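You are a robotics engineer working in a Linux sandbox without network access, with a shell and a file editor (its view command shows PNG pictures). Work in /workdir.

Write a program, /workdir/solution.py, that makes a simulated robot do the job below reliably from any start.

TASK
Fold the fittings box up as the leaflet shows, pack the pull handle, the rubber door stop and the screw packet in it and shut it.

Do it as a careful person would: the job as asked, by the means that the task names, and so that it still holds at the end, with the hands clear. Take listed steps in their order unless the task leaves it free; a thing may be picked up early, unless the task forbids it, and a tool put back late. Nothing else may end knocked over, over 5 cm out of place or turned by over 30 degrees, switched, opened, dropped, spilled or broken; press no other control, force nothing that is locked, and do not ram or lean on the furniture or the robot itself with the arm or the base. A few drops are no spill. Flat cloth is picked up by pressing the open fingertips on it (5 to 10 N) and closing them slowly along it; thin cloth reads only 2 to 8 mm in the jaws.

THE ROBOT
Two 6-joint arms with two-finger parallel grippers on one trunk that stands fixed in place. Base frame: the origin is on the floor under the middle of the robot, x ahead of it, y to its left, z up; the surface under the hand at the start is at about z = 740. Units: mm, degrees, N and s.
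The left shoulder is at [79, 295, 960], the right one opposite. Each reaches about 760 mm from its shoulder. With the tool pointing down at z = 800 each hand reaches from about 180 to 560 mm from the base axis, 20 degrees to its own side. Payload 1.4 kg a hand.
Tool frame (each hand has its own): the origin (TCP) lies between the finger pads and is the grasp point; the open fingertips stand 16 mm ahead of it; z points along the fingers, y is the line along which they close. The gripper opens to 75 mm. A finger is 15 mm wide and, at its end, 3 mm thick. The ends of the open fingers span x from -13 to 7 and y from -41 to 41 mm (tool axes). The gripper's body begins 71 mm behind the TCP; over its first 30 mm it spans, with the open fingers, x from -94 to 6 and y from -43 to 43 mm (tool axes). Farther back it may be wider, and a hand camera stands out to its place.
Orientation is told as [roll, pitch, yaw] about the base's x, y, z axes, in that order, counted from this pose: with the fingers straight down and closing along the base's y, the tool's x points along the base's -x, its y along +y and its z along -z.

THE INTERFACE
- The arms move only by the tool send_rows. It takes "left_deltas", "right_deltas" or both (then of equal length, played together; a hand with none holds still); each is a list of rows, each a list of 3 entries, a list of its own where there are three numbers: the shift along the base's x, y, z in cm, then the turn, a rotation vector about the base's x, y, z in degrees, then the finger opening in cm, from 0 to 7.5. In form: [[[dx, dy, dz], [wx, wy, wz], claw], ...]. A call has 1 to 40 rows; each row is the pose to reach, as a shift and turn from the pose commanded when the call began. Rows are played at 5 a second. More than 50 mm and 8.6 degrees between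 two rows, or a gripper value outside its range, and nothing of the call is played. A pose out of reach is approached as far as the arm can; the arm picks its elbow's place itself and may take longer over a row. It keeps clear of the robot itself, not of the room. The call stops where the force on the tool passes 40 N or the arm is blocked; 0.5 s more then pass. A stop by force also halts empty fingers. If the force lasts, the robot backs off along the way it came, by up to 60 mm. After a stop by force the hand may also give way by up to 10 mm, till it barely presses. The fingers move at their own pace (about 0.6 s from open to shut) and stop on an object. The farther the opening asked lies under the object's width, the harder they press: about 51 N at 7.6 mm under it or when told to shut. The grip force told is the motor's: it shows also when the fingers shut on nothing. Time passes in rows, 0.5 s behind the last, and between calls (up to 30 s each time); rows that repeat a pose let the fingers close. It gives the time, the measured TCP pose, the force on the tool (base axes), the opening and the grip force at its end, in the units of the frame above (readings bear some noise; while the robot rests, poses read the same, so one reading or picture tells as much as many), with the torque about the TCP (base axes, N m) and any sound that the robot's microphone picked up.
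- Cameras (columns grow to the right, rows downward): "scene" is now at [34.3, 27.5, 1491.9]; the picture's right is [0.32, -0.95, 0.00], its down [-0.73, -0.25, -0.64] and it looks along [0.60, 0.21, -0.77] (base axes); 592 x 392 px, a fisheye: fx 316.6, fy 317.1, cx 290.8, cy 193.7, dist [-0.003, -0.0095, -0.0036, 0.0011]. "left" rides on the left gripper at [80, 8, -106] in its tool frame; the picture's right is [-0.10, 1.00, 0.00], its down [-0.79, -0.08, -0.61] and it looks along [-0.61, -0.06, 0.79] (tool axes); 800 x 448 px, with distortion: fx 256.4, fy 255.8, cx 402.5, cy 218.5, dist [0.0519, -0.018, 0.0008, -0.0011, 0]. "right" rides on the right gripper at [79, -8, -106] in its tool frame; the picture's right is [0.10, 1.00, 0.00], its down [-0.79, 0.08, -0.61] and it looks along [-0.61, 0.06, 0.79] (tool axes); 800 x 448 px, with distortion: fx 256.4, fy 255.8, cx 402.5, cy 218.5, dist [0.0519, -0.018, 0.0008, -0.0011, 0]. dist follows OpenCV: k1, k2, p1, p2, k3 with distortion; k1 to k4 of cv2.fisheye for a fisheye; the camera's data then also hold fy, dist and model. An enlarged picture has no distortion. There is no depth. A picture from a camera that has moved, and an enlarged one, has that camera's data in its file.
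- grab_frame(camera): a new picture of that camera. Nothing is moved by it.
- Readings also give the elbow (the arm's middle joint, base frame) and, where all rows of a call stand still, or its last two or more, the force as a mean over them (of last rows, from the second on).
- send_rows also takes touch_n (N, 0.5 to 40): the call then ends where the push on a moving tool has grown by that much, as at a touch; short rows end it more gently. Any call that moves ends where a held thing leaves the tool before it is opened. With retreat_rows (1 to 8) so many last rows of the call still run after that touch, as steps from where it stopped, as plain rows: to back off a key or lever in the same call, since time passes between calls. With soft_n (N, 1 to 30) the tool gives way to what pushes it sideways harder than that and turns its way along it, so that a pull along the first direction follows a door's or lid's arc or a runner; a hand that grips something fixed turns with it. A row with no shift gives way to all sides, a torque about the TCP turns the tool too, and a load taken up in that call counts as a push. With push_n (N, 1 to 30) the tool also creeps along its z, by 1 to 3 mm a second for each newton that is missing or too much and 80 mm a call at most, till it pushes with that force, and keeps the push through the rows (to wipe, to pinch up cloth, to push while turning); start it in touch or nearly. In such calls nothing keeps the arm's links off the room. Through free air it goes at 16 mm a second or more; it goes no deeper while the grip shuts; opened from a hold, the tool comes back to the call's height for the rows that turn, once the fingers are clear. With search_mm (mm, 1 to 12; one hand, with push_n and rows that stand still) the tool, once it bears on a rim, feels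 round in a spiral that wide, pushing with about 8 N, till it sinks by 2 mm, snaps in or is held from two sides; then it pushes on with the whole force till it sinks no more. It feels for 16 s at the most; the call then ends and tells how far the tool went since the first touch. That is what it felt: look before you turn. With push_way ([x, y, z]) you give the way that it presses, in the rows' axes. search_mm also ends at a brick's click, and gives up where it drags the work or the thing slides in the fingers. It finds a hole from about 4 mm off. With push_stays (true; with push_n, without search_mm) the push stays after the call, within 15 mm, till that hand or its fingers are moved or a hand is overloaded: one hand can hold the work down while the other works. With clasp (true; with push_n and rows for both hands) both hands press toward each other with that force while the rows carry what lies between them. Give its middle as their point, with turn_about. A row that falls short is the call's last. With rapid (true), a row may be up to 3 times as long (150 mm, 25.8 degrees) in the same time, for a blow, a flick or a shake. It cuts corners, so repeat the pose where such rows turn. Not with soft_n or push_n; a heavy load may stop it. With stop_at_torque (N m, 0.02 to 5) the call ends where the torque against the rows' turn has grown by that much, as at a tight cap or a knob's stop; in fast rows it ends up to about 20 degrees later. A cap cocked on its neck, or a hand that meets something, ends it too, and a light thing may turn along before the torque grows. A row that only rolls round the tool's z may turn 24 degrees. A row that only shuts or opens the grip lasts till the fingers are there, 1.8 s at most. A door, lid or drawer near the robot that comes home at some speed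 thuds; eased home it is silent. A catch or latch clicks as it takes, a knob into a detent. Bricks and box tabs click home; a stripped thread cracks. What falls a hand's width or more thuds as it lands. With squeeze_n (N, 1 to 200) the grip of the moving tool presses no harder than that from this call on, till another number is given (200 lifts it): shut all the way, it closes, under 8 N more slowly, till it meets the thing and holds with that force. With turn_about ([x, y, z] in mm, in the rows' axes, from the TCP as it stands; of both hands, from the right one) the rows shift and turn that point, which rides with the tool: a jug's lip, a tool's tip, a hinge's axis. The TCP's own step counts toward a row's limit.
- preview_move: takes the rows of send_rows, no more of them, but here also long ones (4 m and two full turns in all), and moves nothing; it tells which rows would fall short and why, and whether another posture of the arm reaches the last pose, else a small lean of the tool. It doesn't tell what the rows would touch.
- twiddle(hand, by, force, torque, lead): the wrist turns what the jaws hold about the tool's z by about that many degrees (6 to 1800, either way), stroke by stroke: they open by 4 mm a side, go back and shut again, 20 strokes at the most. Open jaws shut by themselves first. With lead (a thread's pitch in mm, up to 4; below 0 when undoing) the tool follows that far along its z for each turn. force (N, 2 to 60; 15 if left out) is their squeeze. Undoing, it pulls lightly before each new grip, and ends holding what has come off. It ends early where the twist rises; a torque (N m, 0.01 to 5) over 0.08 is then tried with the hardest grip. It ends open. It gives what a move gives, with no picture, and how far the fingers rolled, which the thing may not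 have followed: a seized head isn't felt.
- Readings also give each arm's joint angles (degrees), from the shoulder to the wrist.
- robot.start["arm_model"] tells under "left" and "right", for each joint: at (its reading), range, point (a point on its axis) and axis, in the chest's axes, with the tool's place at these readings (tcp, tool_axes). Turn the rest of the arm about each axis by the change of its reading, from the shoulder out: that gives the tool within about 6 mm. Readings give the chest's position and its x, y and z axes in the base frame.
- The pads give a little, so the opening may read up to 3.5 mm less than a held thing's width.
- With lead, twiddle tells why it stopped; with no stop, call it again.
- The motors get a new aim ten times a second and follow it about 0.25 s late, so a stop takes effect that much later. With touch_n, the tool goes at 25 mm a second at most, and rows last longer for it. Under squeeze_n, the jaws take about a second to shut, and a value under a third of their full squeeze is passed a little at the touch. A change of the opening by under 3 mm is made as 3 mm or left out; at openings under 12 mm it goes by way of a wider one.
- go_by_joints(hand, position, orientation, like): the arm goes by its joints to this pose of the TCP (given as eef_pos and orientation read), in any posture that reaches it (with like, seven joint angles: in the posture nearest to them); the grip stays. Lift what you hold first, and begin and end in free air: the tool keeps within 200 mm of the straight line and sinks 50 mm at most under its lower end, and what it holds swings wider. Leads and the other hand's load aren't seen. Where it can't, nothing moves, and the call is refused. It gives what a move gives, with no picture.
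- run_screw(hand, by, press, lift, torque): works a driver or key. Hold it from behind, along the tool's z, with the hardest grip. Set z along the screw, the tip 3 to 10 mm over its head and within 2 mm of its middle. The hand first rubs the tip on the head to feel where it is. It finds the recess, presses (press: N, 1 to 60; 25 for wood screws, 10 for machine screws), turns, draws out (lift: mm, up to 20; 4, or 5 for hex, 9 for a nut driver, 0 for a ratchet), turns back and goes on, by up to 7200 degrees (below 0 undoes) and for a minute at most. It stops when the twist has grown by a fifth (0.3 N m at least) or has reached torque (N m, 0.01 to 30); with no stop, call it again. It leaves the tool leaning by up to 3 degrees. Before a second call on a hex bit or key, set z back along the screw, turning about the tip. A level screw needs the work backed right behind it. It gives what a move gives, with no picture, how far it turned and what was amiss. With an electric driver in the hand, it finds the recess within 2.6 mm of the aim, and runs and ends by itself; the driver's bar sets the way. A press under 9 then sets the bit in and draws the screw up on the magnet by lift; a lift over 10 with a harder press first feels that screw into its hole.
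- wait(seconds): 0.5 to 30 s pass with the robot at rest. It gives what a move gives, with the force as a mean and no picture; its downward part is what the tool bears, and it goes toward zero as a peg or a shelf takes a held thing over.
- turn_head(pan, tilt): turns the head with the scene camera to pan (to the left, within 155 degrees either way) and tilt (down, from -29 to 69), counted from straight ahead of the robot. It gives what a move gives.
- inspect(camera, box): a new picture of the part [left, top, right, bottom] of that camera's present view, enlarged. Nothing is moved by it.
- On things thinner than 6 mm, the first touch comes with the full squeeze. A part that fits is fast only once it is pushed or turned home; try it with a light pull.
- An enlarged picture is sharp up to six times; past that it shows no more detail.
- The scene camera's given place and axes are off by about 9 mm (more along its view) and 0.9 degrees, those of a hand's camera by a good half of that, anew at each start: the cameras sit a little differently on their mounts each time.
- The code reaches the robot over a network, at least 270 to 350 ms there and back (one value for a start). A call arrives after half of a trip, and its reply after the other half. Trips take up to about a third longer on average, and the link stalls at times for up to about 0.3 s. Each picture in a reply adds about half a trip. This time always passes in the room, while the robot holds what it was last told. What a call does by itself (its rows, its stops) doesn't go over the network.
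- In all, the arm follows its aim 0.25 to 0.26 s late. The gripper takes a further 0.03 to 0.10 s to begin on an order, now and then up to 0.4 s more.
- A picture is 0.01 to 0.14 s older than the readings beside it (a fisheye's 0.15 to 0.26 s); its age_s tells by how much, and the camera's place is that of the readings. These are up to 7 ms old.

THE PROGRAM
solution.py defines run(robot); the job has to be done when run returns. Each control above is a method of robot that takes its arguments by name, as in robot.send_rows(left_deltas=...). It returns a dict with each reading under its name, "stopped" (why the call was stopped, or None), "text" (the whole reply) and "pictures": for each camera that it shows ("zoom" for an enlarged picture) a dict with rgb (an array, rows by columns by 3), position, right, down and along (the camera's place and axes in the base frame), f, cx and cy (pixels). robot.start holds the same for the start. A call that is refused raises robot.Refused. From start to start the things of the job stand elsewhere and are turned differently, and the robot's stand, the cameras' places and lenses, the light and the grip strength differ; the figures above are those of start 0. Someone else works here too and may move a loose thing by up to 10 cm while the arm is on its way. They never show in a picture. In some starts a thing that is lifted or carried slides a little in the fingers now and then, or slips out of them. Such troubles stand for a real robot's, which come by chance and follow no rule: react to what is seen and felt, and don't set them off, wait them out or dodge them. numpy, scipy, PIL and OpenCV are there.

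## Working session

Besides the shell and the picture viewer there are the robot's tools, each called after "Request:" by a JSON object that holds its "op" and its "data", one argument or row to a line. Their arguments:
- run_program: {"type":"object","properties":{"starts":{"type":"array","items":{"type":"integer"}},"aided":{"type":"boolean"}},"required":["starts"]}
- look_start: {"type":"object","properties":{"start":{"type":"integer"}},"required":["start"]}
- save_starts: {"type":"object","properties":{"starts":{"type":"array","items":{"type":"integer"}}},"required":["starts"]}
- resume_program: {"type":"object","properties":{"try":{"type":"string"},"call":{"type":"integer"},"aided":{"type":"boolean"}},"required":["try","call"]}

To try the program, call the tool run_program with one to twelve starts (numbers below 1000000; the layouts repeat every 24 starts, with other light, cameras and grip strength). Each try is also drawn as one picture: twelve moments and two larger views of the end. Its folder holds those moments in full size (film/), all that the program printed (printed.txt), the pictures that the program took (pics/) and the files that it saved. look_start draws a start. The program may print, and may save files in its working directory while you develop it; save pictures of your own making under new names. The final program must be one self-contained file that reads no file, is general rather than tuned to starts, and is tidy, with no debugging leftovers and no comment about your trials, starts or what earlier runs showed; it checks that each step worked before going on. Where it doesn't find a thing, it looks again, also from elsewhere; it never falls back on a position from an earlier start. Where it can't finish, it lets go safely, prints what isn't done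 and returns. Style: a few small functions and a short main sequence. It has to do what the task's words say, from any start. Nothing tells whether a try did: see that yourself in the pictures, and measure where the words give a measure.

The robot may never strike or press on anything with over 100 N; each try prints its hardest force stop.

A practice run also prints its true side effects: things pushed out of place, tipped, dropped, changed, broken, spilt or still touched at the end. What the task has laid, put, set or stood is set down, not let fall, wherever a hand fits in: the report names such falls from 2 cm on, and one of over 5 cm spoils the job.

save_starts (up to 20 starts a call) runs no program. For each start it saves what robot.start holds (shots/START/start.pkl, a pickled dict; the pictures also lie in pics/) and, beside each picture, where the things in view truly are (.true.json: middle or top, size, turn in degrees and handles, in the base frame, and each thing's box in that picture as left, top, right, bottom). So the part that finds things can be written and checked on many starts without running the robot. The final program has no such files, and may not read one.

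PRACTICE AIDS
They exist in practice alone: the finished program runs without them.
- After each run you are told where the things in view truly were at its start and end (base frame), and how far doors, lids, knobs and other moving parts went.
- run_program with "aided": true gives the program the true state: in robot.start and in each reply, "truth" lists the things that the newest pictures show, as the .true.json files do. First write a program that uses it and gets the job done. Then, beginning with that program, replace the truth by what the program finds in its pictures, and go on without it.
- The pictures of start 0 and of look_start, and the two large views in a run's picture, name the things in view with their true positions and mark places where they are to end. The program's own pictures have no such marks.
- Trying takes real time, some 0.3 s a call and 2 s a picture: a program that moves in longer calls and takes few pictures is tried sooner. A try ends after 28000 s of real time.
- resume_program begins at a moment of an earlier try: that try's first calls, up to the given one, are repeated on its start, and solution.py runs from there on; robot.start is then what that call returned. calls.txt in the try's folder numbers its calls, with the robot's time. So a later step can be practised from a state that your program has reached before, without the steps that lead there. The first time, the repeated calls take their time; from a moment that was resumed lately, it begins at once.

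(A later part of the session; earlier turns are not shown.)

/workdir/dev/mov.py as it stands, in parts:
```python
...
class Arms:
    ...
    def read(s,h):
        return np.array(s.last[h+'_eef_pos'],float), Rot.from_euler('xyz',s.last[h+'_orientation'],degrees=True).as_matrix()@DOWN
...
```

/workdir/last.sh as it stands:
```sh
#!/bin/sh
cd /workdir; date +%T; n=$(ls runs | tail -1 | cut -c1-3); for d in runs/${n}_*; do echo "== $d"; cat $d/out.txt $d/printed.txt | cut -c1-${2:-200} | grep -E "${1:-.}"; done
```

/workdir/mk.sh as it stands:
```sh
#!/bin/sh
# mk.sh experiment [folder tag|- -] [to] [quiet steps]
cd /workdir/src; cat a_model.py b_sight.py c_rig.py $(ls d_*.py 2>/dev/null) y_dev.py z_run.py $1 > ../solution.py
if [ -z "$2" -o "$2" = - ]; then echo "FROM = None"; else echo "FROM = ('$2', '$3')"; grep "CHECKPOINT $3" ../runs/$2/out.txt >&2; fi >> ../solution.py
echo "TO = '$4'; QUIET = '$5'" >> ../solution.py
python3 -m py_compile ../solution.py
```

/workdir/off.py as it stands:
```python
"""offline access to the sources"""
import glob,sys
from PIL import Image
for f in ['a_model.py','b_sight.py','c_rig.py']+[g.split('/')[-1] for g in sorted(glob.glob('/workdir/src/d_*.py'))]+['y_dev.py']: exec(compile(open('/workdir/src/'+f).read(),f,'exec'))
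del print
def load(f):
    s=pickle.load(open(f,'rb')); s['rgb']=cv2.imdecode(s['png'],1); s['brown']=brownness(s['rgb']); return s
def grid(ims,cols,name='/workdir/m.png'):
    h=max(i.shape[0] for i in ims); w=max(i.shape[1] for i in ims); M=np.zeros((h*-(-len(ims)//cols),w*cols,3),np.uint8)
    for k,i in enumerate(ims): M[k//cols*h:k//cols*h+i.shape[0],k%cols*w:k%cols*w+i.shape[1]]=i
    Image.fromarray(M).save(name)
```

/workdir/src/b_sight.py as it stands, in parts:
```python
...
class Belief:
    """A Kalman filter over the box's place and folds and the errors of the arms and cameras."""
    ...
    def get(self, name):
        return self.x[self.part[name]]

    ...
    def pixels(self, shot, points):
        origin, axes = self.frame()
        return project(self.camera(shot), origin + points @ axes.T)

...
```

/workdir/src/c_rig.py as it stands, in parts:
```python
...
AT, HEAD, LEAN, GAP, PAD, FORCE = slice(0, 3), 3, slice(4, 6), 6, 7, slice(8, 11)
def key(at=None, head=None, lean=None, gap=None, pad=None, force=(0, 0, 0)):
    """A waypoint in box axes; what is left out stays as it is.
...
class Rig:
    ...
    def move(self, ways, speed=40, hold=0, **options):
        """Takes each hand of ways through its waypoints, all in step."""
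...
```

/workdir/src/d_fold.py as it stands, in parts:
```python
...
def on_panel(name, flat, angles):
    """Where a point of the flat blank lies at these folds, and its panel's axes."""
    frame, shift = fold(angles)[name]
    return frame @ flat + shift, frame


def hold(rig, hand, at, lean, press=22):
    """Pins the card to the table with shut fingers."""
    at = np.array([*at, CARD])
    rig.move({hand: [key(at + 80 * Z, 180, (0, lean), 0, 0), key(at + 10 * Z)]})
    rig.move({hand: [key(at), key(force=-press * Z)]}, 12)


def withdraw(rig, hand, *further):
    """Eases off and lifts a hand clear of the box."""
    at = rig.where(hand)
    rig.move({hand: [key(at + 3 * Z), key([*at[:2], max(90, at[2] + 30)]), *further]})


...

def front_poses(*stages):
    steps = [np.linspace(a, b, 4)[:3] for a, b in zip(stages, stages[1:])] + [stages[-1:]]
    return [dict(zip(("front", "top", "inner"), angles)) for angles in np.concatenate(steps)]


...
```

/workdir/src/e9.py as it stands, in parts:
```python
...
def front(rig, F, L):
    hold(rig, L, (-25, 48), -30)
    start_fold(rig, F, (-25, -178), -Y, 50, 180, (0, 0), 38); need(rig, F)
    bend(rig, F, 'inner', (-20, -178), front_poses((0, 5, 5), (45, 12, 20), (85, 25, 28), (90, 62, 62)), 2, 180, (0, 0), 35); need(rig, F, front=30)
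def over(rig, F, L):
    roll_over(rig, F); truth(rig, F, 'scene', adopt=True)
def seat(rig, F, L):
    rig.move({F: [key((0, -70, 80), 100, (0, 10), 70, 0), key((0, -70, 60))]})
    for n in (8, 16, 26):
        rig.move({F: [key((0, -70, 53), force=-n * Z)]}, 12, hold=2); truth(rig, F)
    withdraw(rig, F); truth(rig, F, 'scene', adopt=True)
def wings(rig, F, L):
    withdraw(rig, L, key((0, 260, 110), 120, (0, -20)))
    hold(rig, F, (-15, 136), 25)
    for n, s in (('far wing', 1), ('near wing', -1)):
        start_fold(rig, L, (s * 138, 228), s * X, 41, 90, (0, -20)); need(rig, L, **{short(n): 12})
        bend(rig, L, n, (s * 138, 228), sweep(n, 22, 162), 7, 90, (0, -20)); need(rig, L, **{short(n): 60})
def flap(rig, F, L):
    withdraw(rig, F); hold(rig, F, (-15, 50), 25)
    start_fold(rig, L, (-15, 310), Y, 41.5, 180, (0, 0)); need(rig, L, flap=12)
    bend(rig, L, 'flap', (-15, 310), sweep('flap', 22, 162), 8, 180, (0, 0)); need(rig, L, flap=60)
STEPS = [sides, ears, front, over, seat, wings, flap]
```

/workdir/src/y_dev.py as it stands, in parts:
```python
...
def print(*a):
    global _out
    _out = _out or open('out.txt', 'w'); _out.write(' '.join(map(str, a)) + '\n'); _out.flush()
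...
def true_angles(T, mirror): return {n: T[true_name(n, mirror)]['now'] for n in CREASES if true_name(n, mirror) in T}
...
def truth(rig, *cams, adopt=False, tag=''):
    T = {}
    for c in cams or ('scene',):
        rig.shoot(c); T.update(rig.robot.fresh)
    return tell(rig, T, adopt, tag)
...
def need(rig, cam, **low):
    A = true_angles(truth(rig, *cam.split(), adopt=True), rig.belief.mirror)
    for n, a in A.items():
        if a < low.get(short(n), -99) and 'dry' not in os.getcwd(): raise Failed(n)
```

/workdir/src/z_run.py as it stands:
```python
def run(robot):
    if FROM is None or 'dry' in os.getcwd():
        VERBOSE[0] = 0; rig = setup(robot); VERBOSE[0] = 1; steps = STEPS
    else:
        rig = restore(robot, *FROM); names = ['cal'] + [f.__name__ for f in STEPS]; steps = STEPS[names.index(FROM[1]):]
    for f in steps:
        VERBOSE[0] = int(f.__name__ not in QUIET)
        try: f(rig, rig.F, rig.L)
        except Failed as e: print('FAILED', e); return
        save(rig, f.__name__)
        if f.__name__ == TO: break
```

```bash
cd /workdir && ./last.sh
```

```text
12:07:39
== runs/038_start18
131 l at=0 -70 60 o=100 0 10 d=-1 -1 0 f=0 0 0 F=0 -1 -2 g=70
132 l at=0 -70 53 o=100 0 10 d=-4 -4 -2 f=0 0 -8 F=1 2 -14 g=70
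   T 133  [386.  98.  -1.] tilt 0 front=90 top=70 inner=108 fs=88 ffe=90 ns=90 nfe=90 nbe=77
134 l at=0 -70 53 o=100 0 10 d=-4 -4 -2 f=0 0 -16 F=4 3 -16 g=70
   T 135  [386.  98.  -1.] tilt 0 front=90 top=70 inner=108 fs=88 ffe=90 ns=90 nfe=90 nbe=77
136 l at=0 -70 53 o=100 0 10 d=-4 -4 -3 f=0 0 -26 F=1 1 -19 g=70
   T 137  [386.  98.  -1.] tilt 0 front=90 top=70 inner=108 fs=88 ffe=90 ns=90 nfe=90 nbe=77
138 l at=-4 -74 90 o=100 0 10 d=1 0 0 f=0 0 0 F=0 -1 2 g=70
   T 140  [386.  98.  -1.] tilt 0 front=90 top=70 inner=108 fs=88 ffe=90 fbe=72 ns=90 nfe=90 nbe=77
CHECKPOINT seat 140
141 r at=0 260 110 o=120 0 -20 d=-2 1 0 f=0 0 0 F=-5 2 0 g=0
142 l at=-15 136 13 o=180 0 25 d=-1 -1 -1 f=0 0 0 F=-1 1 -2 g=0
143 l at=-15 136 3 o=180 0 25 d=-6 -4 -4 f=0 0 -22 F=0 0 -25 g=0
144 r at=90 228 13 o=90 -2 -20 d=-1 2 -1 f=0 0 0 F=0 0 -1 g=56
145 r at=90 228 3 o=90 -2 -20 d=-7 3 -6 f=-4 0 -23 F=-2 -1 -27 g=46
146 r at=94 228 3 o=81 45 -22 d=-8 1 -7 f=0 0 -14 F=0 0 -16 g=36
   T 147 -2 gap 45.6 36.1 [386.  98.  -1.] tilt 0 top=70 inner=106 fs=88 fbe=72 fw=49 ns=90 nbe=77
148 r at=90 228 48 o=90 0 -20 d=0 -1 -1 f=0 0 0 F=7 -2 0 g=56
   T 149  [386.  98.  -1.] tilt 0 top=70 inner=106 fs=88 fbe=72 fw=23 ns=90 nbe=77
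150 r at=145 228 5 o=90 -2 -20 d=-2 -1 0 f=0 0 0 F=-2 0 -2 g=70
151 r at=70 228 12 o=90 0 -20 d=-6 -2 -7 f=-2 0 -7 F=-2 0 -8 g=70
   T 152  [386.  98.  -1.] tilt 0 top=70 inner=105 fs=88 fbe=72 fw=172 ns=90 nbe=77
153 r at=112 228 87 o=90 0 -20 d=0 -1 1 f=0 0 0 F=1 1 2 g=70
   T 154  [386.  98.  -1.] tilt 0 front=69 inner=64 fs=88 fbe=72 fw=93 ns=90 nbe=77
155 r at=-90 228 13 o=90 2 -20 d=-2 1 -1 f=0 0 0 F=-1 -1 -2 g=55
156 r at=-90 228 3 o=90 2 -20 d=-3 2 -2 f=4 0 -23 F=5 1 -23 g=48
157 r at=-94 228 3 o=99 -45 -22 d=-6 6 -4 f=0 0 -14 F=6 -1 -14 g=35
   T 158 -2 gap 47.9 35.1 [386.  98.  -1.] tilt 0 front=51 inner=63 fs=86 fbe=72 fw=93 ns=90 nbe=77 nw=52
159 r at=-90 228 48 o=90 0 -20 d=0 0 0 f=0 0 0 F=-4 2 0 g=56
   T 160  [386.  98.  -1.] tilt 0 inner=63 fs=86 fbe=72 fw=93 ns=90 nfe=87 nbe=77 nw=24
161 r at=-145 228 5 o=90 2 -20 d=0 -1 -1 f=0 0 0 F=0 1 -3 g=70
162 r at=-70 228 12 o=90 0 -20 d=-1 1 -5 f=2 0 -7 F=5 0 -5 g=70
   T 163  [386.  98.  -1.] tilt 0 inner=63 fs=86 fbe=72 fw=93 ns=90 nfe=87 nbe=77 nw=170
164 r at=-112 228 87 o=90 0 -20 d=-1 0 0 f=0 0 0 F=0 0 2 g=70
   T 165  [386.  98.  -1.] tilt 0 inner=63 fs=86 fbe=72 fw=93 ns=90 nfe=87 nbe=77 nw=91
CHECKPOINT wings 165
166 l at=-22 133 90 o=180 0 25 d=2 -1 0 f=0 0 0 F=0 0 3 g=0
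167 l at=-15 50 13 o=180 0 25 d=-3 -1 -1 f=0 0 0 F=0 0 -2 g=0
168 l at=-15 50 3 o=180 0 25 d=-6 -5 -4 f=0 0 -22 F=4 4 -25 g=0
169 r at=-15 262 13 o=180 0 -2 d=-1 1 1 f=0 0 0 F=-1 2 -3 g=56
170 r at=-15 262 3 o=180 0 -2 d=-4 -2 -5 f=0 -4 -23 F=1 -5 -22 g=49
CLOSE 171 7
171 r at=-15 266 3 o=180 0 47 d=-7 2 -2 f=0 0 -14 F=4 -5 -15 g=36
   T 172 -2 gap 49.4 36.3 [385.  98.  -1.] tilt 0 front=51 inner=63 flap=51 fs=86 fbe=72 fw=93 ns=90 nbe=77 nw=91
CLOSE 173 7
173 r at=-15 262 48 o=180 0 0 d=0 -1 0 f=0 0 0 F=-4 2 1 g=57
   T 174  [385.  98.  -1.] tilt 0 front=51 inner=63 flap=24 fs=86 fbe=72 fw=93 ns=90 nbe=77 nw=91
175 r at=-15 317 5 o=180 0 -2 d=-2 0 0 f=0 0 0 F=-1 -1 -2 g=70
176 r at=-15 241 12 o=180 0 0 d=0 -3 -7 f=0 -2 -8 F=3 -5 -6 g=70
   T 177  [385.  98.  -1.] tilt 0 front=51 inner=63 flap=172 fs=86 fbe=72 fw=93 ns=90 nbe=77 nw=91
178 r at=-15 284 88 o=180 0 0 d=-1 3 0 f=0 0 0 F=1 1 3 g=70
   T 179  [385.  98.  -1.] tilt 0 front=51 inner=63 flap=93 fs=86 fbe=72 ns=90 nfe=87 nbe=77 nw=91
CHECKPOINT flap 179
```

```bash
cd /workdir && python3 - <<'E'
from off import *
def rect(f,u0,u1,v0,v1,z,k=6):
    s=load(f); B=Belief([0,0,0],-1); B.x=s['x'].copy()
    U,V=np.meshgrid(np.arange(u0,u1,1/k),np.arange(v0,v1,1/k))
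    px=B.pixels(s,np.c_[U.ravel(),V.ravel(),np.full(U.size,z)]).reshape(*U.shape,2).astype(np.float32)
    im=cv2.remap(s['rgb'],px[...,0],px[...,1],cv2.INTER_CUBIC)
    for v in range(v0,v1,10): cv2.line(im,(0,(v-v0)*k),(15,(v-v0)*k),(255,0,0)); cv2.putText(im,str(v),(17,(v-v0)*k+4),0,.4,(255,0,0))
    return im
grid([rect('runs/035_start18/shots/079.pkl',0,110,-140,-50,3),rect('runs/032_start18/shots/077.pkl',0,110,-140,-50,3),load('runs/037_start18/shots/127.pkl')['rgb'][:,70:730],load('runs/038_start18/shots/140.pkl')['rgb'][:,70:730]],2)
E
```

```text
(no output)
```

View /workdir/m.png

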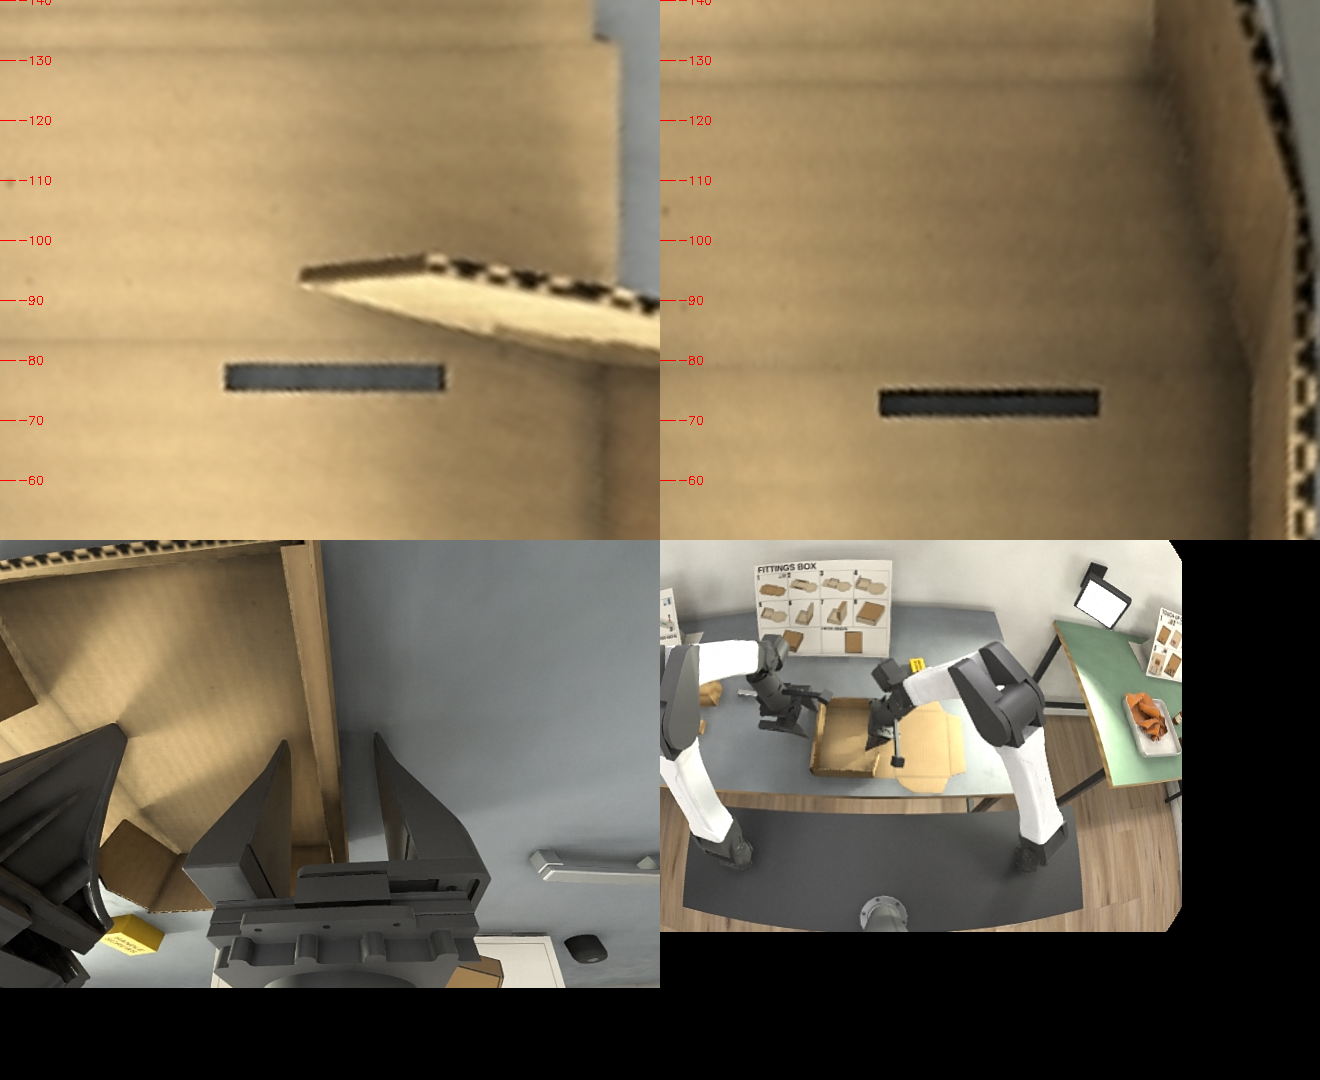

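```bash
cd /workdir && python3 - <<'E'
from off import *
for f in sorted(glob.glob('runs/037_start18/shots/1[2-3]*.pkl')+glob.glob('runs/038_start18/shots/1[3-5]*.pkl')):
    s=pickle.load(open(f,'rb')); A=true_angles(s['T'],-1); print(f[5:8],f[-7:-4],[A.get(n) for n in ('front','top','inner','far side','near side','far front ear','near front ear')])
# fit lengths from pivots
rows=[];
for f in glob.glob('runs/03[0-8]_start18/shots/*.pkl')+glob.glob('runs/028_start18/shots/*.pkl'):
    T=pickle.load(open(f,'rb'))['T']; n=['fittings box '+k for k in('front wall','wall top','inner wall')]
    if all(k in T for k in n):
        a=np.radians(np.cumsum([T[k]['now'] for k in n])); P=[np.array(T[k]['pivot'])[1:] for k in n]+[np.array(T[n[2]]['centre'])[1:]]
        if a[0]>.1: rows.append([(P[i+1]-P[i])@[np.cos(a[i]),np.sin(a[i])] for i in range(3)]+[(P[i+1]-P[i])@[-np.sin(a[i]),np.cos(a[i])] for i in range(3)])
print(len(rows),np.mean(rows,0).round(2).tolist())
E
grep -n -i "click\|sound" runs/03[78]_start18/*.txt | head
```

```text
037 121 [88.7, 96.1, 63.2, 90.0, 90.0, 89.5, 89.5]
037 123 [89.3, 81.8, 83.4, 89.4, 90.0, 89.6, 89.6]
037 125 [90.0, 70.5, 109.6, 88.3, 90.0, 89.6, 89.6]
037 127 [89.8, 69.7, 108.6, 88.4, 90.0, 89.6, 89.6]
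037 129 [89.8, 69.7, 108.5, 88.4, 90.0, 89.6, 89.6]
037 130 [89.8, 69.7, 108.4, 88.3, 90.0, 89.6, 89.6]
038 133 [89.8, 69.8, 108.0, 88.3, 90.0, 89.6, 89.6]
038 135 [89.8, 69.9, 107.9, 88.3, 90.0, 89.6, 89.6]
038 137 [89.7, 70.0, 107.7, 88.3, 90.0, 89.6, 89.6]
038 139 [89.7, 69.9, 107.7, 88.3, 90.0, 89.6, 89.6]
038 140 [89.7, 69.9, 107.7, 88.3, 90.0, 89.6, 89.6]
038 147 [None, 70.0, 106.4, 88.3, 90.0, None, None]
038 149 [None, 70.0, 105.9, 88.3, 90.0, None, None]
038 152 [None, 70.0, 105.4, 88.3, 90.0, None, None]
038 154 [69.2, None, 64.5, 88.2, 90.0, None, None]
038 158 [50.8, None, 63.0, 86.3, 90.0, None, None]
51 [49.11, 6.89, 24.06, -0.24, 0.01, 0.01]
```

```bash
cd /workdir && python3 - <<'E'
s=open('src/e9.py').read()
i=s.index('def seat'); j=s.index('def wings')
s=s[:i]+'''def seat(rig, F, L):
    rig.move({F: [key((-10, -73, 80), 180, (0, 0), 36, 0), key((-10, -73, 12))]})
    for n in (30, 200, 14, 8):
        rig.move({F: [key(gap=0)]}, 12, hold=5, squeeze_n=n); truth(rig, F, tag=n)
    for lean, n in ((-10, 14), (-18, 30), (0, 200)):
        rig.move({F: [key(lean=(0, lean), force=-6 * Z)]}, 12, hold=3, squeeze_n=n); truth(rig, F, tag=n)
    rig.move({F: [key(gap=40)]}, hold=1)
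    withdraw(rig, F); need(rig, F, top=84)
'''+s[j:]
s=s.replace("hold(rig, F, (-15, 50), 25)","hold(rig, F, (-15, 30), 25)")
open('src/e9.py','w').write(s)
E
./mk.sh e9.py 037_start18 over x "wings flap"
```

```text
CHECKPOINT over 130
```

Request:
{"op": "resume_program", "data": {
  "try": "037_start18",
  "call": 130,
  "aided": true
}}

```text
start 18: the program ran to its end; ended at 339 s after 18 calls; force stops 0; side effects: fit box is still touched; picture: runs/039_start18/film.png
truly, at the start (base frame, mm): fittings box middle [418.0, 125.0, 741.0], turned 176.0 degrees; pull handle middle [531.0, 391.0, 750.0], turned -100.0 degrees; fittings box inside top [417.0, 123.0, 743.0], turned 176.0 degrees; rubber door stop middle [724.0, 457.0, 750.0], turned -167.0 degrees; screw packet middle [626.0, -102.0, 750.0], turned 10.0 degrees; fittings box right lid wing middle [288.0, -67.0, 741.0], turned to 0.0 degrees (shut 90.0, open 0.0); fittings box right back ear middle [285.0, 33.0, 741.0], turned to 0.0 degrees (shut 90.0, open 0.0); fittings box lid middle [404.0, -72.0, 741.0], turned to 0.0 degrees (shut 90.0, open 0.0); fittings box back wall middle [410.0, 24.0, 741.0], turned to -0.0 degrees (shut 90.0, open 0.0); fittings box right side middle [292.0, 133.0, 741.0], turned to 0.0 degrees (shut 90.0, open 0.0); fittings box lid flap middle [397.0, -163.0, 741.0], turned to 0.0 degrees (shut 90.0, open 0.0); hanger screw middle [420.0, 553.0, 762.0], turned 0.0 degrees; hanger screw middle [420.0, 578.0, 762.0], turned 0.0 degrees; hanger screw middle [420.0, 603.0, 762.0], turned 0.0 degrees; screw block middle [420.0, 590.0, 750.0], turned -90.0 degrees; hanger screw middle [420.0, 628.0, 762.0], turned 0.0 degrees
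truly, at the end (base frame, mm): fittings box middle [386.0, 98.0, 741.0], turned 179.0 degrees; pull handle middle [531.0, 391.0, 750.0], turned -100.0 degrees; fittings box inside top [386.0, 96.0, 743.0], turned 179.0 degrees; rubber door stop middle [724.0, 457.0, 750.0], turned -167.0 degrees; screw packet middle [626.0, -102.0, 750.0], turned 10.0 degrees; fittings box back wall middle [384.0, -4.0, 741.0], turned to 0.0 degrees (shut 90.0, open 0.0); fittings box wall top middle [388.0, 171.0, 791.0], turned to 76.9 degrees (shut 90.0, open 0.0); fittings box right back ear middle [309.0, 20.0, 766.0], turned to 76.7 degrees (shut 90.0, open 0.0); fittings box inner wall middle [388.0, 167.0, 768.0], turned to 102.1 degrees (shut 90.0, open 0.0); fittings box front wall middle [388.0, 174.0, 766.0], turned to 89.6 degrees (shut 90.0, open 0.0); fittings box right side middle [284.0, 100.0, 766.0], turned to 90.0 degrees (shut 90.0, open 0.0); fittings box left back ear middle [460.0, 14.0, 766.0], turned to 71.8 degrees (shut 90.0, open 0.0); fittings box right front ear middle [315.0, 173.0, 766.0], turned to 89.6 degrees (shut 90.0, open 0.0); fittings box left side middle [488.0, 95.0, 766.0], turned to 88.8 degrees (shut 90.0, open 0.0); fittings box lid middle [381.0, -100.0, 742.0], turned to -0.0 degrees (shut 90.0, open 0.0); fittings box right lid wing middle [266.0, -100.0, 742.0], turned to 0.0 degrees (shut 90.0, open 0.0)
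truly, parts that move: fittings box right lid wing turns from 90 (shut) to 0 (open) degrees: 0 at the start, 0 to 0 on the way, 0 at the end; fittings box right back ear turns from 90 (shut) to 0 (open) degrees: 0 at the start, 0 to 76.7 on the way, 76.7 at the end; fittings box lid turns from 90 (shut) to 0 (open) degrees: 0 at the start, 0 to 0 on the way, -0 at the end; fittings box back wall turns from 90 (shut) to 0 (open) degrees: -0 at the start, -0 to 1.2 on the way, 0 at the end; fittings box right side turns from 90 (shut) to 0 (open) degrees: 0 at the start, 0 to 90.1 on the way, 90 at the end; fittings box lid flap turns from 90 (shut) to 0 (open) degrees: 0 at the start, 0 to 0 on the way, 0 at the end; fittings box wall top turns from 90 (shut) to 0 (open) degrees: 69.7 at the start, 69.7 to 81.4 on the way, 76.9 at the end; fittings box inner wall turns from 90 (shut) to 0 (open) degrees: 108.4 at the start, 99.1 to 109.6 on the way, 102.1 at the end
```

```bash
cd /workdir && ./last.sh
```

```text
12:13:05
== runs/039_start18
131 l at=-10 -73 12 o=180 0 0 d=-2 -3 2 f=0 0 0 F=0 -1 -2 g=36
132 l at=-10 -74 12 o=180 0 0 d=0 -1 0 f=0 0 0 F=3 2 -2 g=9
   T 133 30 [386.  98.  -1.] tilt 0 front=90 top=70 inner=110 fs=88 fbe=72 ns=90 nfe=90 nbe=77
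134 l at=-10 -74 12 o=180 0 0 d=0 1 0 f=0 0 0 F=4 2 0 g=9
   T 135 200 [386.  98.  -1.] tilt 0 front=90 top=71 inner=110 fs=88 fbe=72 ns=90 nfe=90 nbe=77
136 l at=-10 -73 12 o=180 0 0 d=0 0 0 f=0 0 0 F=3 2 2 g=9
   T 137 14 [386.  98.  -1.] tilt 0 front=90 top=71 inner=110 fs=88 fbe=72 ns=90 nfe=90 nbe=77
138 l at=-10 -74 11 o=180 0 0 d=0 0 0 f=0 0 0 F=3 2 -2 g=9
   T 139 8 [386.  98.  -1.] tilt 0 front=90 top=71 inner=109 fs=88 fbe=72 ns=90 nfe=90 nbe=77
NOTE 140 ['heard: click, click']
140 l at=-10 -74 11 o=180 0 -10 d=1 -1 -1 f=0 0 -6 F=2 5 -6 g=12
   T 141 14 [386.  98.  -1.] tilt 0 front=90 top=80 inner=101 fs=89 fbe=72 ns=90 nfe=90 nbe=77
142 l at=-10 -74 11 o=180 0 -18 d=0 -1 2 f=0 0 -6 F=2 8 -9 g=16
   T 143 30 [386.  98.  -1.] tilt 1 front=90 top=81 inner=99 back=1 fs=89 fbe=72 ns=90 nfe=90 nbe=77
144 l at=-10 -74 11 o=180 0 0 d=0 1 -1 f=0 0 -6 F=-4 -2 -5 g=9
   T 145 200 [386.  97.  -1.] tilt 0 front=90 top=77 inner=104 fs=89 fbe=72 ns=90 nfe=90 nbe=77
146 l at=-10 -74 11 o=180 0 0 d=1 0 1 f=0 0 0 F=3 1 0 g=40
147 l at=-9 -74 90 o=180 0 0 d=1 0 1 f=0 0 0 F=0 -1 3 g=40
   T 148  [386.  98.  -1.] tilt 0 front=90 top=77 inner=102 fs=89 fbe=72 ns=90 nfe=90 nbe=77
FAILED top
```

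```bash
cd /workdir && python3 - <<'E'
s=open('src/d_fold.py').read()
i=s.index('def front_poses')
s=s[:i]+'''def between(names, *stages):
    steps = [np.linspace(a, b, 4)[:3] for a, b in zip(stages, stages[1:])] + [stages[-1:]]
    return [dict(zip(names, angles)) for angles in np.concatenate(steps)]


FRONT, LID = ("front", "top", "inner"), ("back", "lid")


def roll_over(rig, hand):
    """Carries the inner wall over the ears with one finger and squeezes it home against the other."""
    now = [rig.belief.angles()[name] for name in FRONT]
    path = [on_panel("inner", [-10, -166, 0], angles) for angles in between(FRONT, np.subtract(now, (15, 0, 0)), (80, *now[1:]), (88, 65, 60))]
    path = [key(at, force=2 * frame[:, 2]) for at, frame in path]
    rig.move({hand: [key(path[0][AT] + 40 * Z, 180, (0, 0), 62, 31), key(path[0][AT])]})
    rig.move({hand: path}, 14); truth(rig, hand)
    rig.move({hand: [key((-10, -76 + k * 3.5, 36 - k), gap=62 - 7 * k, pad=0, force=-2 * Z) for k in range(1, 5)]}, 14)
    rig.move({hand: [key((-10, -62, 11), force=-2 * Z), key((-10, -71, 13))]}, 14); truth(rig, hand)
    for _ in range(3):
        rig.move({hand: [key(gap=0)]}, hold=3, squeeze_n=200); truth(rig, hand)
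        rig.move({hand: [key(lean=(0, -10), force=-6 * Z)]}, 12, hold=3, squeeze_n=14); text = rig.reply["text"]; truth(rig, hand)
        rig.move({hand: [key(gap=36), key(lean=(0, 0))]}, 12)
        if "click" in text: break
    withdraw(rig, hand)


def lift_lid(rig, hand):
    """Takes the standing flap and swings the lid and back wall up by it."""
    path = [key(on_panel("flap", [-15, 286, 1.5], {"back": a, "flap": 92})[0], lean=(0, a)) for a in range(0, 57, 8)]
    rig.move({hand: [key(path[0][AT] + 60 * Z, 180, (0, 0), 36, 0), path[0]]})
    rig.move({hand: [key(gap=0)]}, hold=2, squeeze_n=15)
    rig.move({hand: path}, 25, hold=1); truth(rig, hand)
    rig.move({hand: path[:3:-1]}, 25)
    rig.move({hand: [key(gap=36)]}, hold=1)
    rig.move({hand: [key(path[4][AT] + (0, -25, 45)), key(path[4][AT] + (0, 40, 55), lean=(0, -40), gap=0)]})


def swing_lid(rig, hand, *stages):
    path = []
    for angles in between(LID, *stages):
        at, frame = on_panel("lid", [-10, 252, -4], angles)
        path.append(key(at, lean=(0, np.interp(sum(angles.values()), (40, 130), (-60, -25))), force=1.5 * frame[:, 2]))
    rig.move({hand: [key(path[0][AT] + (0, 50, 45), 180, path[0][LEAN], 0, 0), key(path[0][AT] + (0, 45, 15)), key(path[0][AT])]})
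    for i in range(0, len(path) - 1, 3):
        rig.move({hand: path[i + 1:i + 4]}, 18); truth(rig, hand)
'''
open('src/d_fold.py','w').write(s)
s=open('src/e9.py').read()
i=s.index('def seat'); j=s.index('def wings')
s=s[:i]+s[j:]
s=s.replace("front_poses(","between(FRONT, ").replace("STEPS = [sides, ears, front, over, seat, wings, flap]",'''def back(rig, F, L):
    withdraw(rig, F, key((0, -71, 95), 120, (0, 35), 60, 0), key((0, -71, 63)))
    rig.move({F: [key((0, -71, 53)), key(force=-14 * Z)]}, 12)
    lift_lid(rig, L); truth(rig, L, 'scene', adopt=True)
def shut(rig, F, L):
    b, l = (rig.belief.angles()[n] for n in LID)
    swing_lid(rig, L, (b - 6, l), (70, 15), (86, 40), (86, 62), (86, 74), (88, 83), (90, 90))
    for n in (8, 20):
        rig.move({L: [key(force=-n * Z - n / 4 * Y)]}, 12, hold=2); truth(rig, L)
    withdraw(rig, L, key((0, 150, 200))); truth(rig, L, F, 'scene')
    withdraw(rig, F, key((0, -180, 160), 180)); truth(rig, F, 'scene')
STEPS = [sides, ears, front, over, wings, flap, back, shut]''')
open('src/e9.py','w').write(s)
E
./mk.sh e9.py 035_start18 front x "wings flap"; python3 dry.py
```

```text
CHECKPOINT cal 21
CHECKPOINT sides 45
CHECKPOINT ears 72
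CHECKPOINT front 85
CHECKPOINT over 109
CHECKPOINT wings 134
CHECKPOINT flap 148
CLIP 153 left [-38.   51.5  63.7  89.2 -27.7 -43.9]
CLIP 155 left [-46.3  76.9  12.7 135.4 -33.5 -61.2]
CLIP 157 left [-37.3  45.4  65.9  87.1 -24.  -40.4]
CHECKPOINT back 159
CHECKPOINT shut 183
CHECKPOINT front 110
```

```bash
cd /workdir && sed -i 's/lean=(0, a)) for a in range(0, 57, 8)\]/lean=(0, a * 0.55)) for a in range(0, 43, 6)]/; s/key(path\[4\]\[AT\] + (0, -25, 45))/key(path[4][AT] + (0, -12, 45))/' src/d_fold.py; ./mk.sh e9.py 035_start18 front x "wings flap"; python3 dry.py | grep -v CHECK
```

```text
CHECKPOINT front 110
```

Request:
{"op": "resume_program", "data": {
  "try": "035_start18",
  "call": 110,
  "aided": true
}}

```text
start 18: the program ran to its end; ended at 473 s after 93 calls; force stops 0; side effects: none; picture: runs/040_start18/film.png
truly, at the start (base frame, mm): fittings box middle [418.0, 125.0, 741.0], turned 176.0 degrees; pull handle middle [531.0, 391.0, 750.0], turned -100.0 degrees; fittings box inside top [417.0, 123.0, 743.0], turned 176.0 degrees; rubber door stop middle [724.0, 457.0, 750.0], turned -167.0 degrees; screw packet middle [626.0, -102.0, 750.0], turned 10.0 degrees; fittings box right lid wing middle [288.0, -67.0, 741.0], turned to 0.0 degrees (shut 90.0, open 0.0); fittings box right back ear middle [285.0, 33.0, 741.0], turned to 0.0 degrees (shut 90.0, open 0.0); fittings box lid middle [404.0, -72.0, 741.0], turned to 0.0 degrees (shut 90.0, open 0.0); fittings box back wall middle [410.0, 24.0, 741.0], turned to -0.0 degrees (shut 90.0, open 0.0); fittings box right side middle [292.0, 133.0, 741.0], turned to 0.0 degrees (shut 90.0, open 0.0); fittings box lid flap middle [397.0, -163.0, 741.0], turned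 to 0.0 degrees (shut 90.0, open 0.0); hanger screw middle [420.0, 553.0, 762.0], turned 0.0 degrees; hanger screw middle [420.0, 578.0, 762.0], turned 0.0 degrees; hanger screw middle [420.0, 603.0, 762.0], turned 0.0 degrees; screw block middle [420.0, 590.0, 750.0], turned -90.0 degrees; hanger screw middle [420.0, 628.0, 762.0], turned 0.0 degrees
truly, at the end (base frame, mm): fittings box middle [385.0, 97.0, 742.0], turned 179.0 degrees; pull handle middle [531.0, 391.0, 750.0], turned -100.0 degrees; fittings box inside top [385.0, 96.0, 743.0], turned 179.0 degrees; rubber door stop middle [724.0, 457.0, 750.0], turned -167.0 degrees; screw packet middle [626.0, -102.0, 750.0], turned 10.0 degrees; fittings box lid flap middle [380.0, -149.0, 827.0], turned to 79.7 degrees (shut 90.0, open 0.0); fittings box wall top middle [387.0, 171.0, 791.0], turned to 83.9 degrees (shut 90.0, open 0.0); fittings box lid middle [381.0, -92.0, 775.0], turned to 27.7 degrees (shut 90.0, open 0.0); fittings box front wall middle [387.0, 174.0, 766.0], turned to 89.4 degrees (shut 90.0, open 0.0); fittings box inner wall middle [387.0, 167.0, 767.0], turned to 95.2 degrees (shut 90.0, open 0.0); fittings box left lid wing middle [477.0, -88.0, 793.0], turned to 92.8 degrees (shut 90.0, open 0.0); fittings box right lid wing middle [285.0, -83.0, 793.0], turned to 91.1 degrees (shut 90.0, open 0.0); fittings box right front ear middle [315.0, 173.0, 766.0], turned to 89.6 degrees (shut 90.0, open 0.0); fittings box left back ear middle [459.0, 14.0, 766.0], turned to 72.0 degrees (shut 90.0, open 0.0); fittings box right back ear middle [309.0, 20.0, 766.0], turned to 76.7 degrees (shut 90.0, open 0.0); fittings box back wall middle [383.0, -4.0, 742.0], turned to -0.1 degrees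 (shut 90.0, open 0.0)
truly, parts that move: fittings box right lid wing turns from 90 (shut) to 0 (open) degrees: 0 at the start, 0 to 169.2 on the way, 91.1 at the end; fittings box right back ear turns from 90 (shut) to 0 (open) degrees: 0 at the start, 0 to 76.7 on the way, 76.7 at the end; fittings box lid turns from 90 (shut) to 0 (open) degrees: 0 at the start, 0 to 37.1 on the way, 27.7 at the end; fittings box back wall turns from 90 (shut) to 0 (open) degrees: -0 at the start, -0.1 to 11.5 on the way, -0.1 at the end; fittings box right side turns from 90 (shut) to 0 (open) degrees: 0 at the start, 0 to 90.1 on the way, 89.8 at the end; fittings box lid flap turns from 90 (shut) to 0 (open) degrees: 0 at the start, 0 to 172 on the way, 79.7 at the end; fittings box inner wall turns from 90 (shut) to 0 (open) degrees: 24.7 at the start, 24.7 to 109.6 on the way, 95.2 at the end; fittings box left back ear turns from 90 (shut) to 0 (open) degrees: 71.9 at the start, 71.8 to 72 on the way, 72 at the end
```

```bash
cd /workdir && ./last.sh | sed 's/\[.*tilt 0//; s/ fs=8. / /; s/ ns=90//; s/ .fe=90//g'
```

```text
12:18:46
== runs/040_start18
111 l at=-10 -121 67 o=180 0 0 d=-1 -2 0 f=0 0 0 F=0 0 -1 g=64
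112 l at=-10 -43 37 o=180 0 0 d=-1 5 3 f=0 -1 -2 F=0 -1 -5 g=61
   T 113   front=82 top=70 inner=47 ffe=89 fbe=72 ns=88 nfe=89 nbe=77
114 l at=-10 -62 32 o=180 0 0 d=0 3 2 f=0 0 -2 F=6 2 -4 g=44
115 l at=-10 -71 13 o=180 0 0 d=-1 7 8 f=0 0 0 F=-3 -4 0 g=34
   T 116   front=88 top=94 inner=47 fs=90 fbe=72 nbe=77
117 l at=-10 -71 13 o=180 0 0 d=-1 1 6 f=0 0 0 F=-1 1 -9 g=18
   T 118   front=89 top=87 inner=76 fbe=72 nbe=77
119 l at=-10 -71 13 o=180 0 -10 d=-1 1 7 f=0 0 -6 F=3 5 -10 g=21
   T 120   front=90 top=82 inner=81 fbe=72 nbe=77
121 l at=-10 -71 13 o=180 0 0 d=-2 9 -2 f=0 0 0 F=-3 -5 0 g=36
122 l at=-10 -71 13 o=180 0 0 d=-3 -2 -2 f=0 0 0 F=0 0 7 g=8
   T 123   front=90 top=70 inner=110 fbe=72 nbe=77
NOTE 124 ['heard: click, click']
124 l at=-11 -70 12 o=180 0 -10 d=-2 -5 -4 f=0 0 -6 F=5 7 -5 g=13
   T 125   front=90 top=79 inner=101 fbe=72 nbe=77
126 l at=-11 -70 12 o=180 0 0 d=0 -1 0 f=0 0 0 F=-4 -3 2 g=36
127 l at=-11 -72 90 o=180 0 0 d=0 -1 2 f=0 0 0 F=0 0 2 g=36
   T 129   front=90 top=79 inner=100 fbe=72 nbe=77
CHECKPOINT over 129
   T 136 -2 gap 47.9 36.1  top=79 inner=100 fbe=72 fw=49 nbe=77
   T 138   top=79 inner=100 fbe=72 fw=23 nbe=77
   T 141   top=79 inner=100 fbe=72 fw=172 nbe=77
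   T 143   top=79 inner=100 fbe=72 fw=93 nbe=77
   T 147 -2 gap 48.1 34.2  top=79 inner=100 fbe=72 fw=93 nbe=77 nw=52
   T 149   top=79 inner=100 fbe=72 fw=93 nbe=77 nw=24
   T 152   top=79 inner=100 fbe=72 fw=93 nbe=77 nw=169
   T 154   top=79 inner=100 fbe=72 fw=93 nbe=77 nw=91
CHECKPOINT wings 154
CLOSE 160 19
   T 161 -2 gap 51.7 36.1  front=90 top=79 inner=100 flap=52 fbe=72 nbe=77 nw=91
   T 163   front=90 top=79 inner=100 flap=24 fbe=72 nbe=77
   T 166   front=90 top=79 inner=100 flap=172 fbe=72 fw=93 nbe=77 nw=91
   T 168   front=90 top=79 inner=100 flap=93 fbe=72 nbe=77
CHECKPOINT flap 168
169 l at=0 -71 63 o=120 0 35 d=-2 0 0 f=0 0 0 F=0 0 -1 g=59
170 l at=0 -71 53 o=120 0 35 d=-4 -5 -12 f=0 0 -14 F=0 2 -13 g=60
171 r at=-15 268 19 o=180 0 0 d=-2 1 -1 f=0 0 0 F=1 0 -2 g=36
172 r at=-15 268 19 o=180 0 0 d=0 1 0 f=0 0 0 F=4 -2 -2 g=8
173 r at=-15 207 143 o=180 0 23 d=2 6 -1 f=0 0 0 F=3 -6 2 g=2
   T 174  [386.  97.  -1.] tilt 1 front=90 top=81 inner=98 back=12 lid=37 flap=65 fw=93 nw=91
175 r at=-15 244 95 o=180 0 13 d=1 3 -1 f=0 0 0 F=-4 3 1 g=2
176 r at=-15 244 95 o=180 0 13 d=1 0 -1 f=0 0 0 F=-6 3 0 g=36
177 r at=-15 284 150 o=180 0 -40 d=-1 -1 0 f=0 0 0 F=0 0 -2 g=0
   T 179   front=90 top=81 inner=98 lid=12 flap=77 fbe=72 nbe=77 nw=91
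CHECKPOINT back 179
180 r at=-10 252 5 o=180 0 -60 d=0 1 -1 f=0 0 0 F=-1 -1 -2 g=0
181 r at=-10 110 173 o=180 0 -42 d=-1 -5 2 f=0 -1 0 F=5 -2 1 g=0
   T 182   front=90 top=84 inner=95 lid=28 flap=80 fw=93 nbe=77 nw=91
183 r at=-10 10 156 o=180 0 -27 d=-1 -4 -1 f=0 -1 -1 F=5 -5 1 g=0
   T 184   front=90 top=84 inner=95 lid=28 fbe=72 nbe=77 nw=91
185 r at=-10 -24 122 o=180 0 -25 d=0 -1 -5 f=0 -1 -1 F=5 -6 0 g=0
   T 186   front=90 top=84 inner=95 lid=28 fbe=72 nbe=77 nw=91
187 r at=-10 -37 99 o=180 0 -25 d=-1 4 -8 f=0 -1 -1 F=4 -6 0 g=0
   T 188   front=90 top=84 inner=95 lid=28 fbe=72 nbe=77 nw=91
189 r at=-10 -46 76 o=180 0 -25 d=-2 3 -10 f=0 0 -1 F=5 -6 -1 g=0
   T 190   front=90 top=84 inner=95 lid=28 fbe=72 nbe=77 nw=91
191 r at=-10 -50 56 o=180 0 -25 d=-3 5 -10 f=0 0 -2 F=-1 0 -1 g=0
   T 192   front=90 top=84 inner=95 lid=28 fbe=72 nbe=77 nw=91
193 r at=-10 -50 56 o=180 0 -25 d=-7 3 -12 f=0 -2 -8 F=-4 4 0 g=0
   T 194   front=90 top=84 inner=95 lid=28 fbe=72 nbe=77 nw=91
195 r at=-10 -50 56 o=180 0 -25 d=-7 18 -38 f=0 -5 -20 F=2 -3 -2 g=0
   T 196   front=90 top=84 inner=95 lid=28 fbe=72 nbe=77 nw=91
197 r at=0 150 200 o=180 0 -25 d=-2 -3 1 f=0 0 0 F=0 2 3 g=0
   T 200   front=90 top=84 inner=95 lid=28 flap=80 fbe=72 fw=93 nbe=77
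201 l at=0 -180 160 o=180 -1 35 d=1 0 4 f=0 0 0 F=5 -2 1 g=59
   T 203   front=89 top=84 inner=95 lid=28 flap=80 fbe=72 fw=93 nbe=77 nw=91
CHECKPOINT shut 203
```

```bash
cd /workdir && python3 - <<'E'
from off import *
L=lambda n:load(f'runs/040_start18/shots/{n}.pkl')['rgb']
grid([L(199)[:,80:720],L(198)[:,80:720],cv2.resize(L(200)[90:280,170:440],None,fx=2.35,fy=2.35,interpolation=cv2.INTER_CUBIC),L(202)[:,80:720]],2)
E
```

```text
(no output)
```

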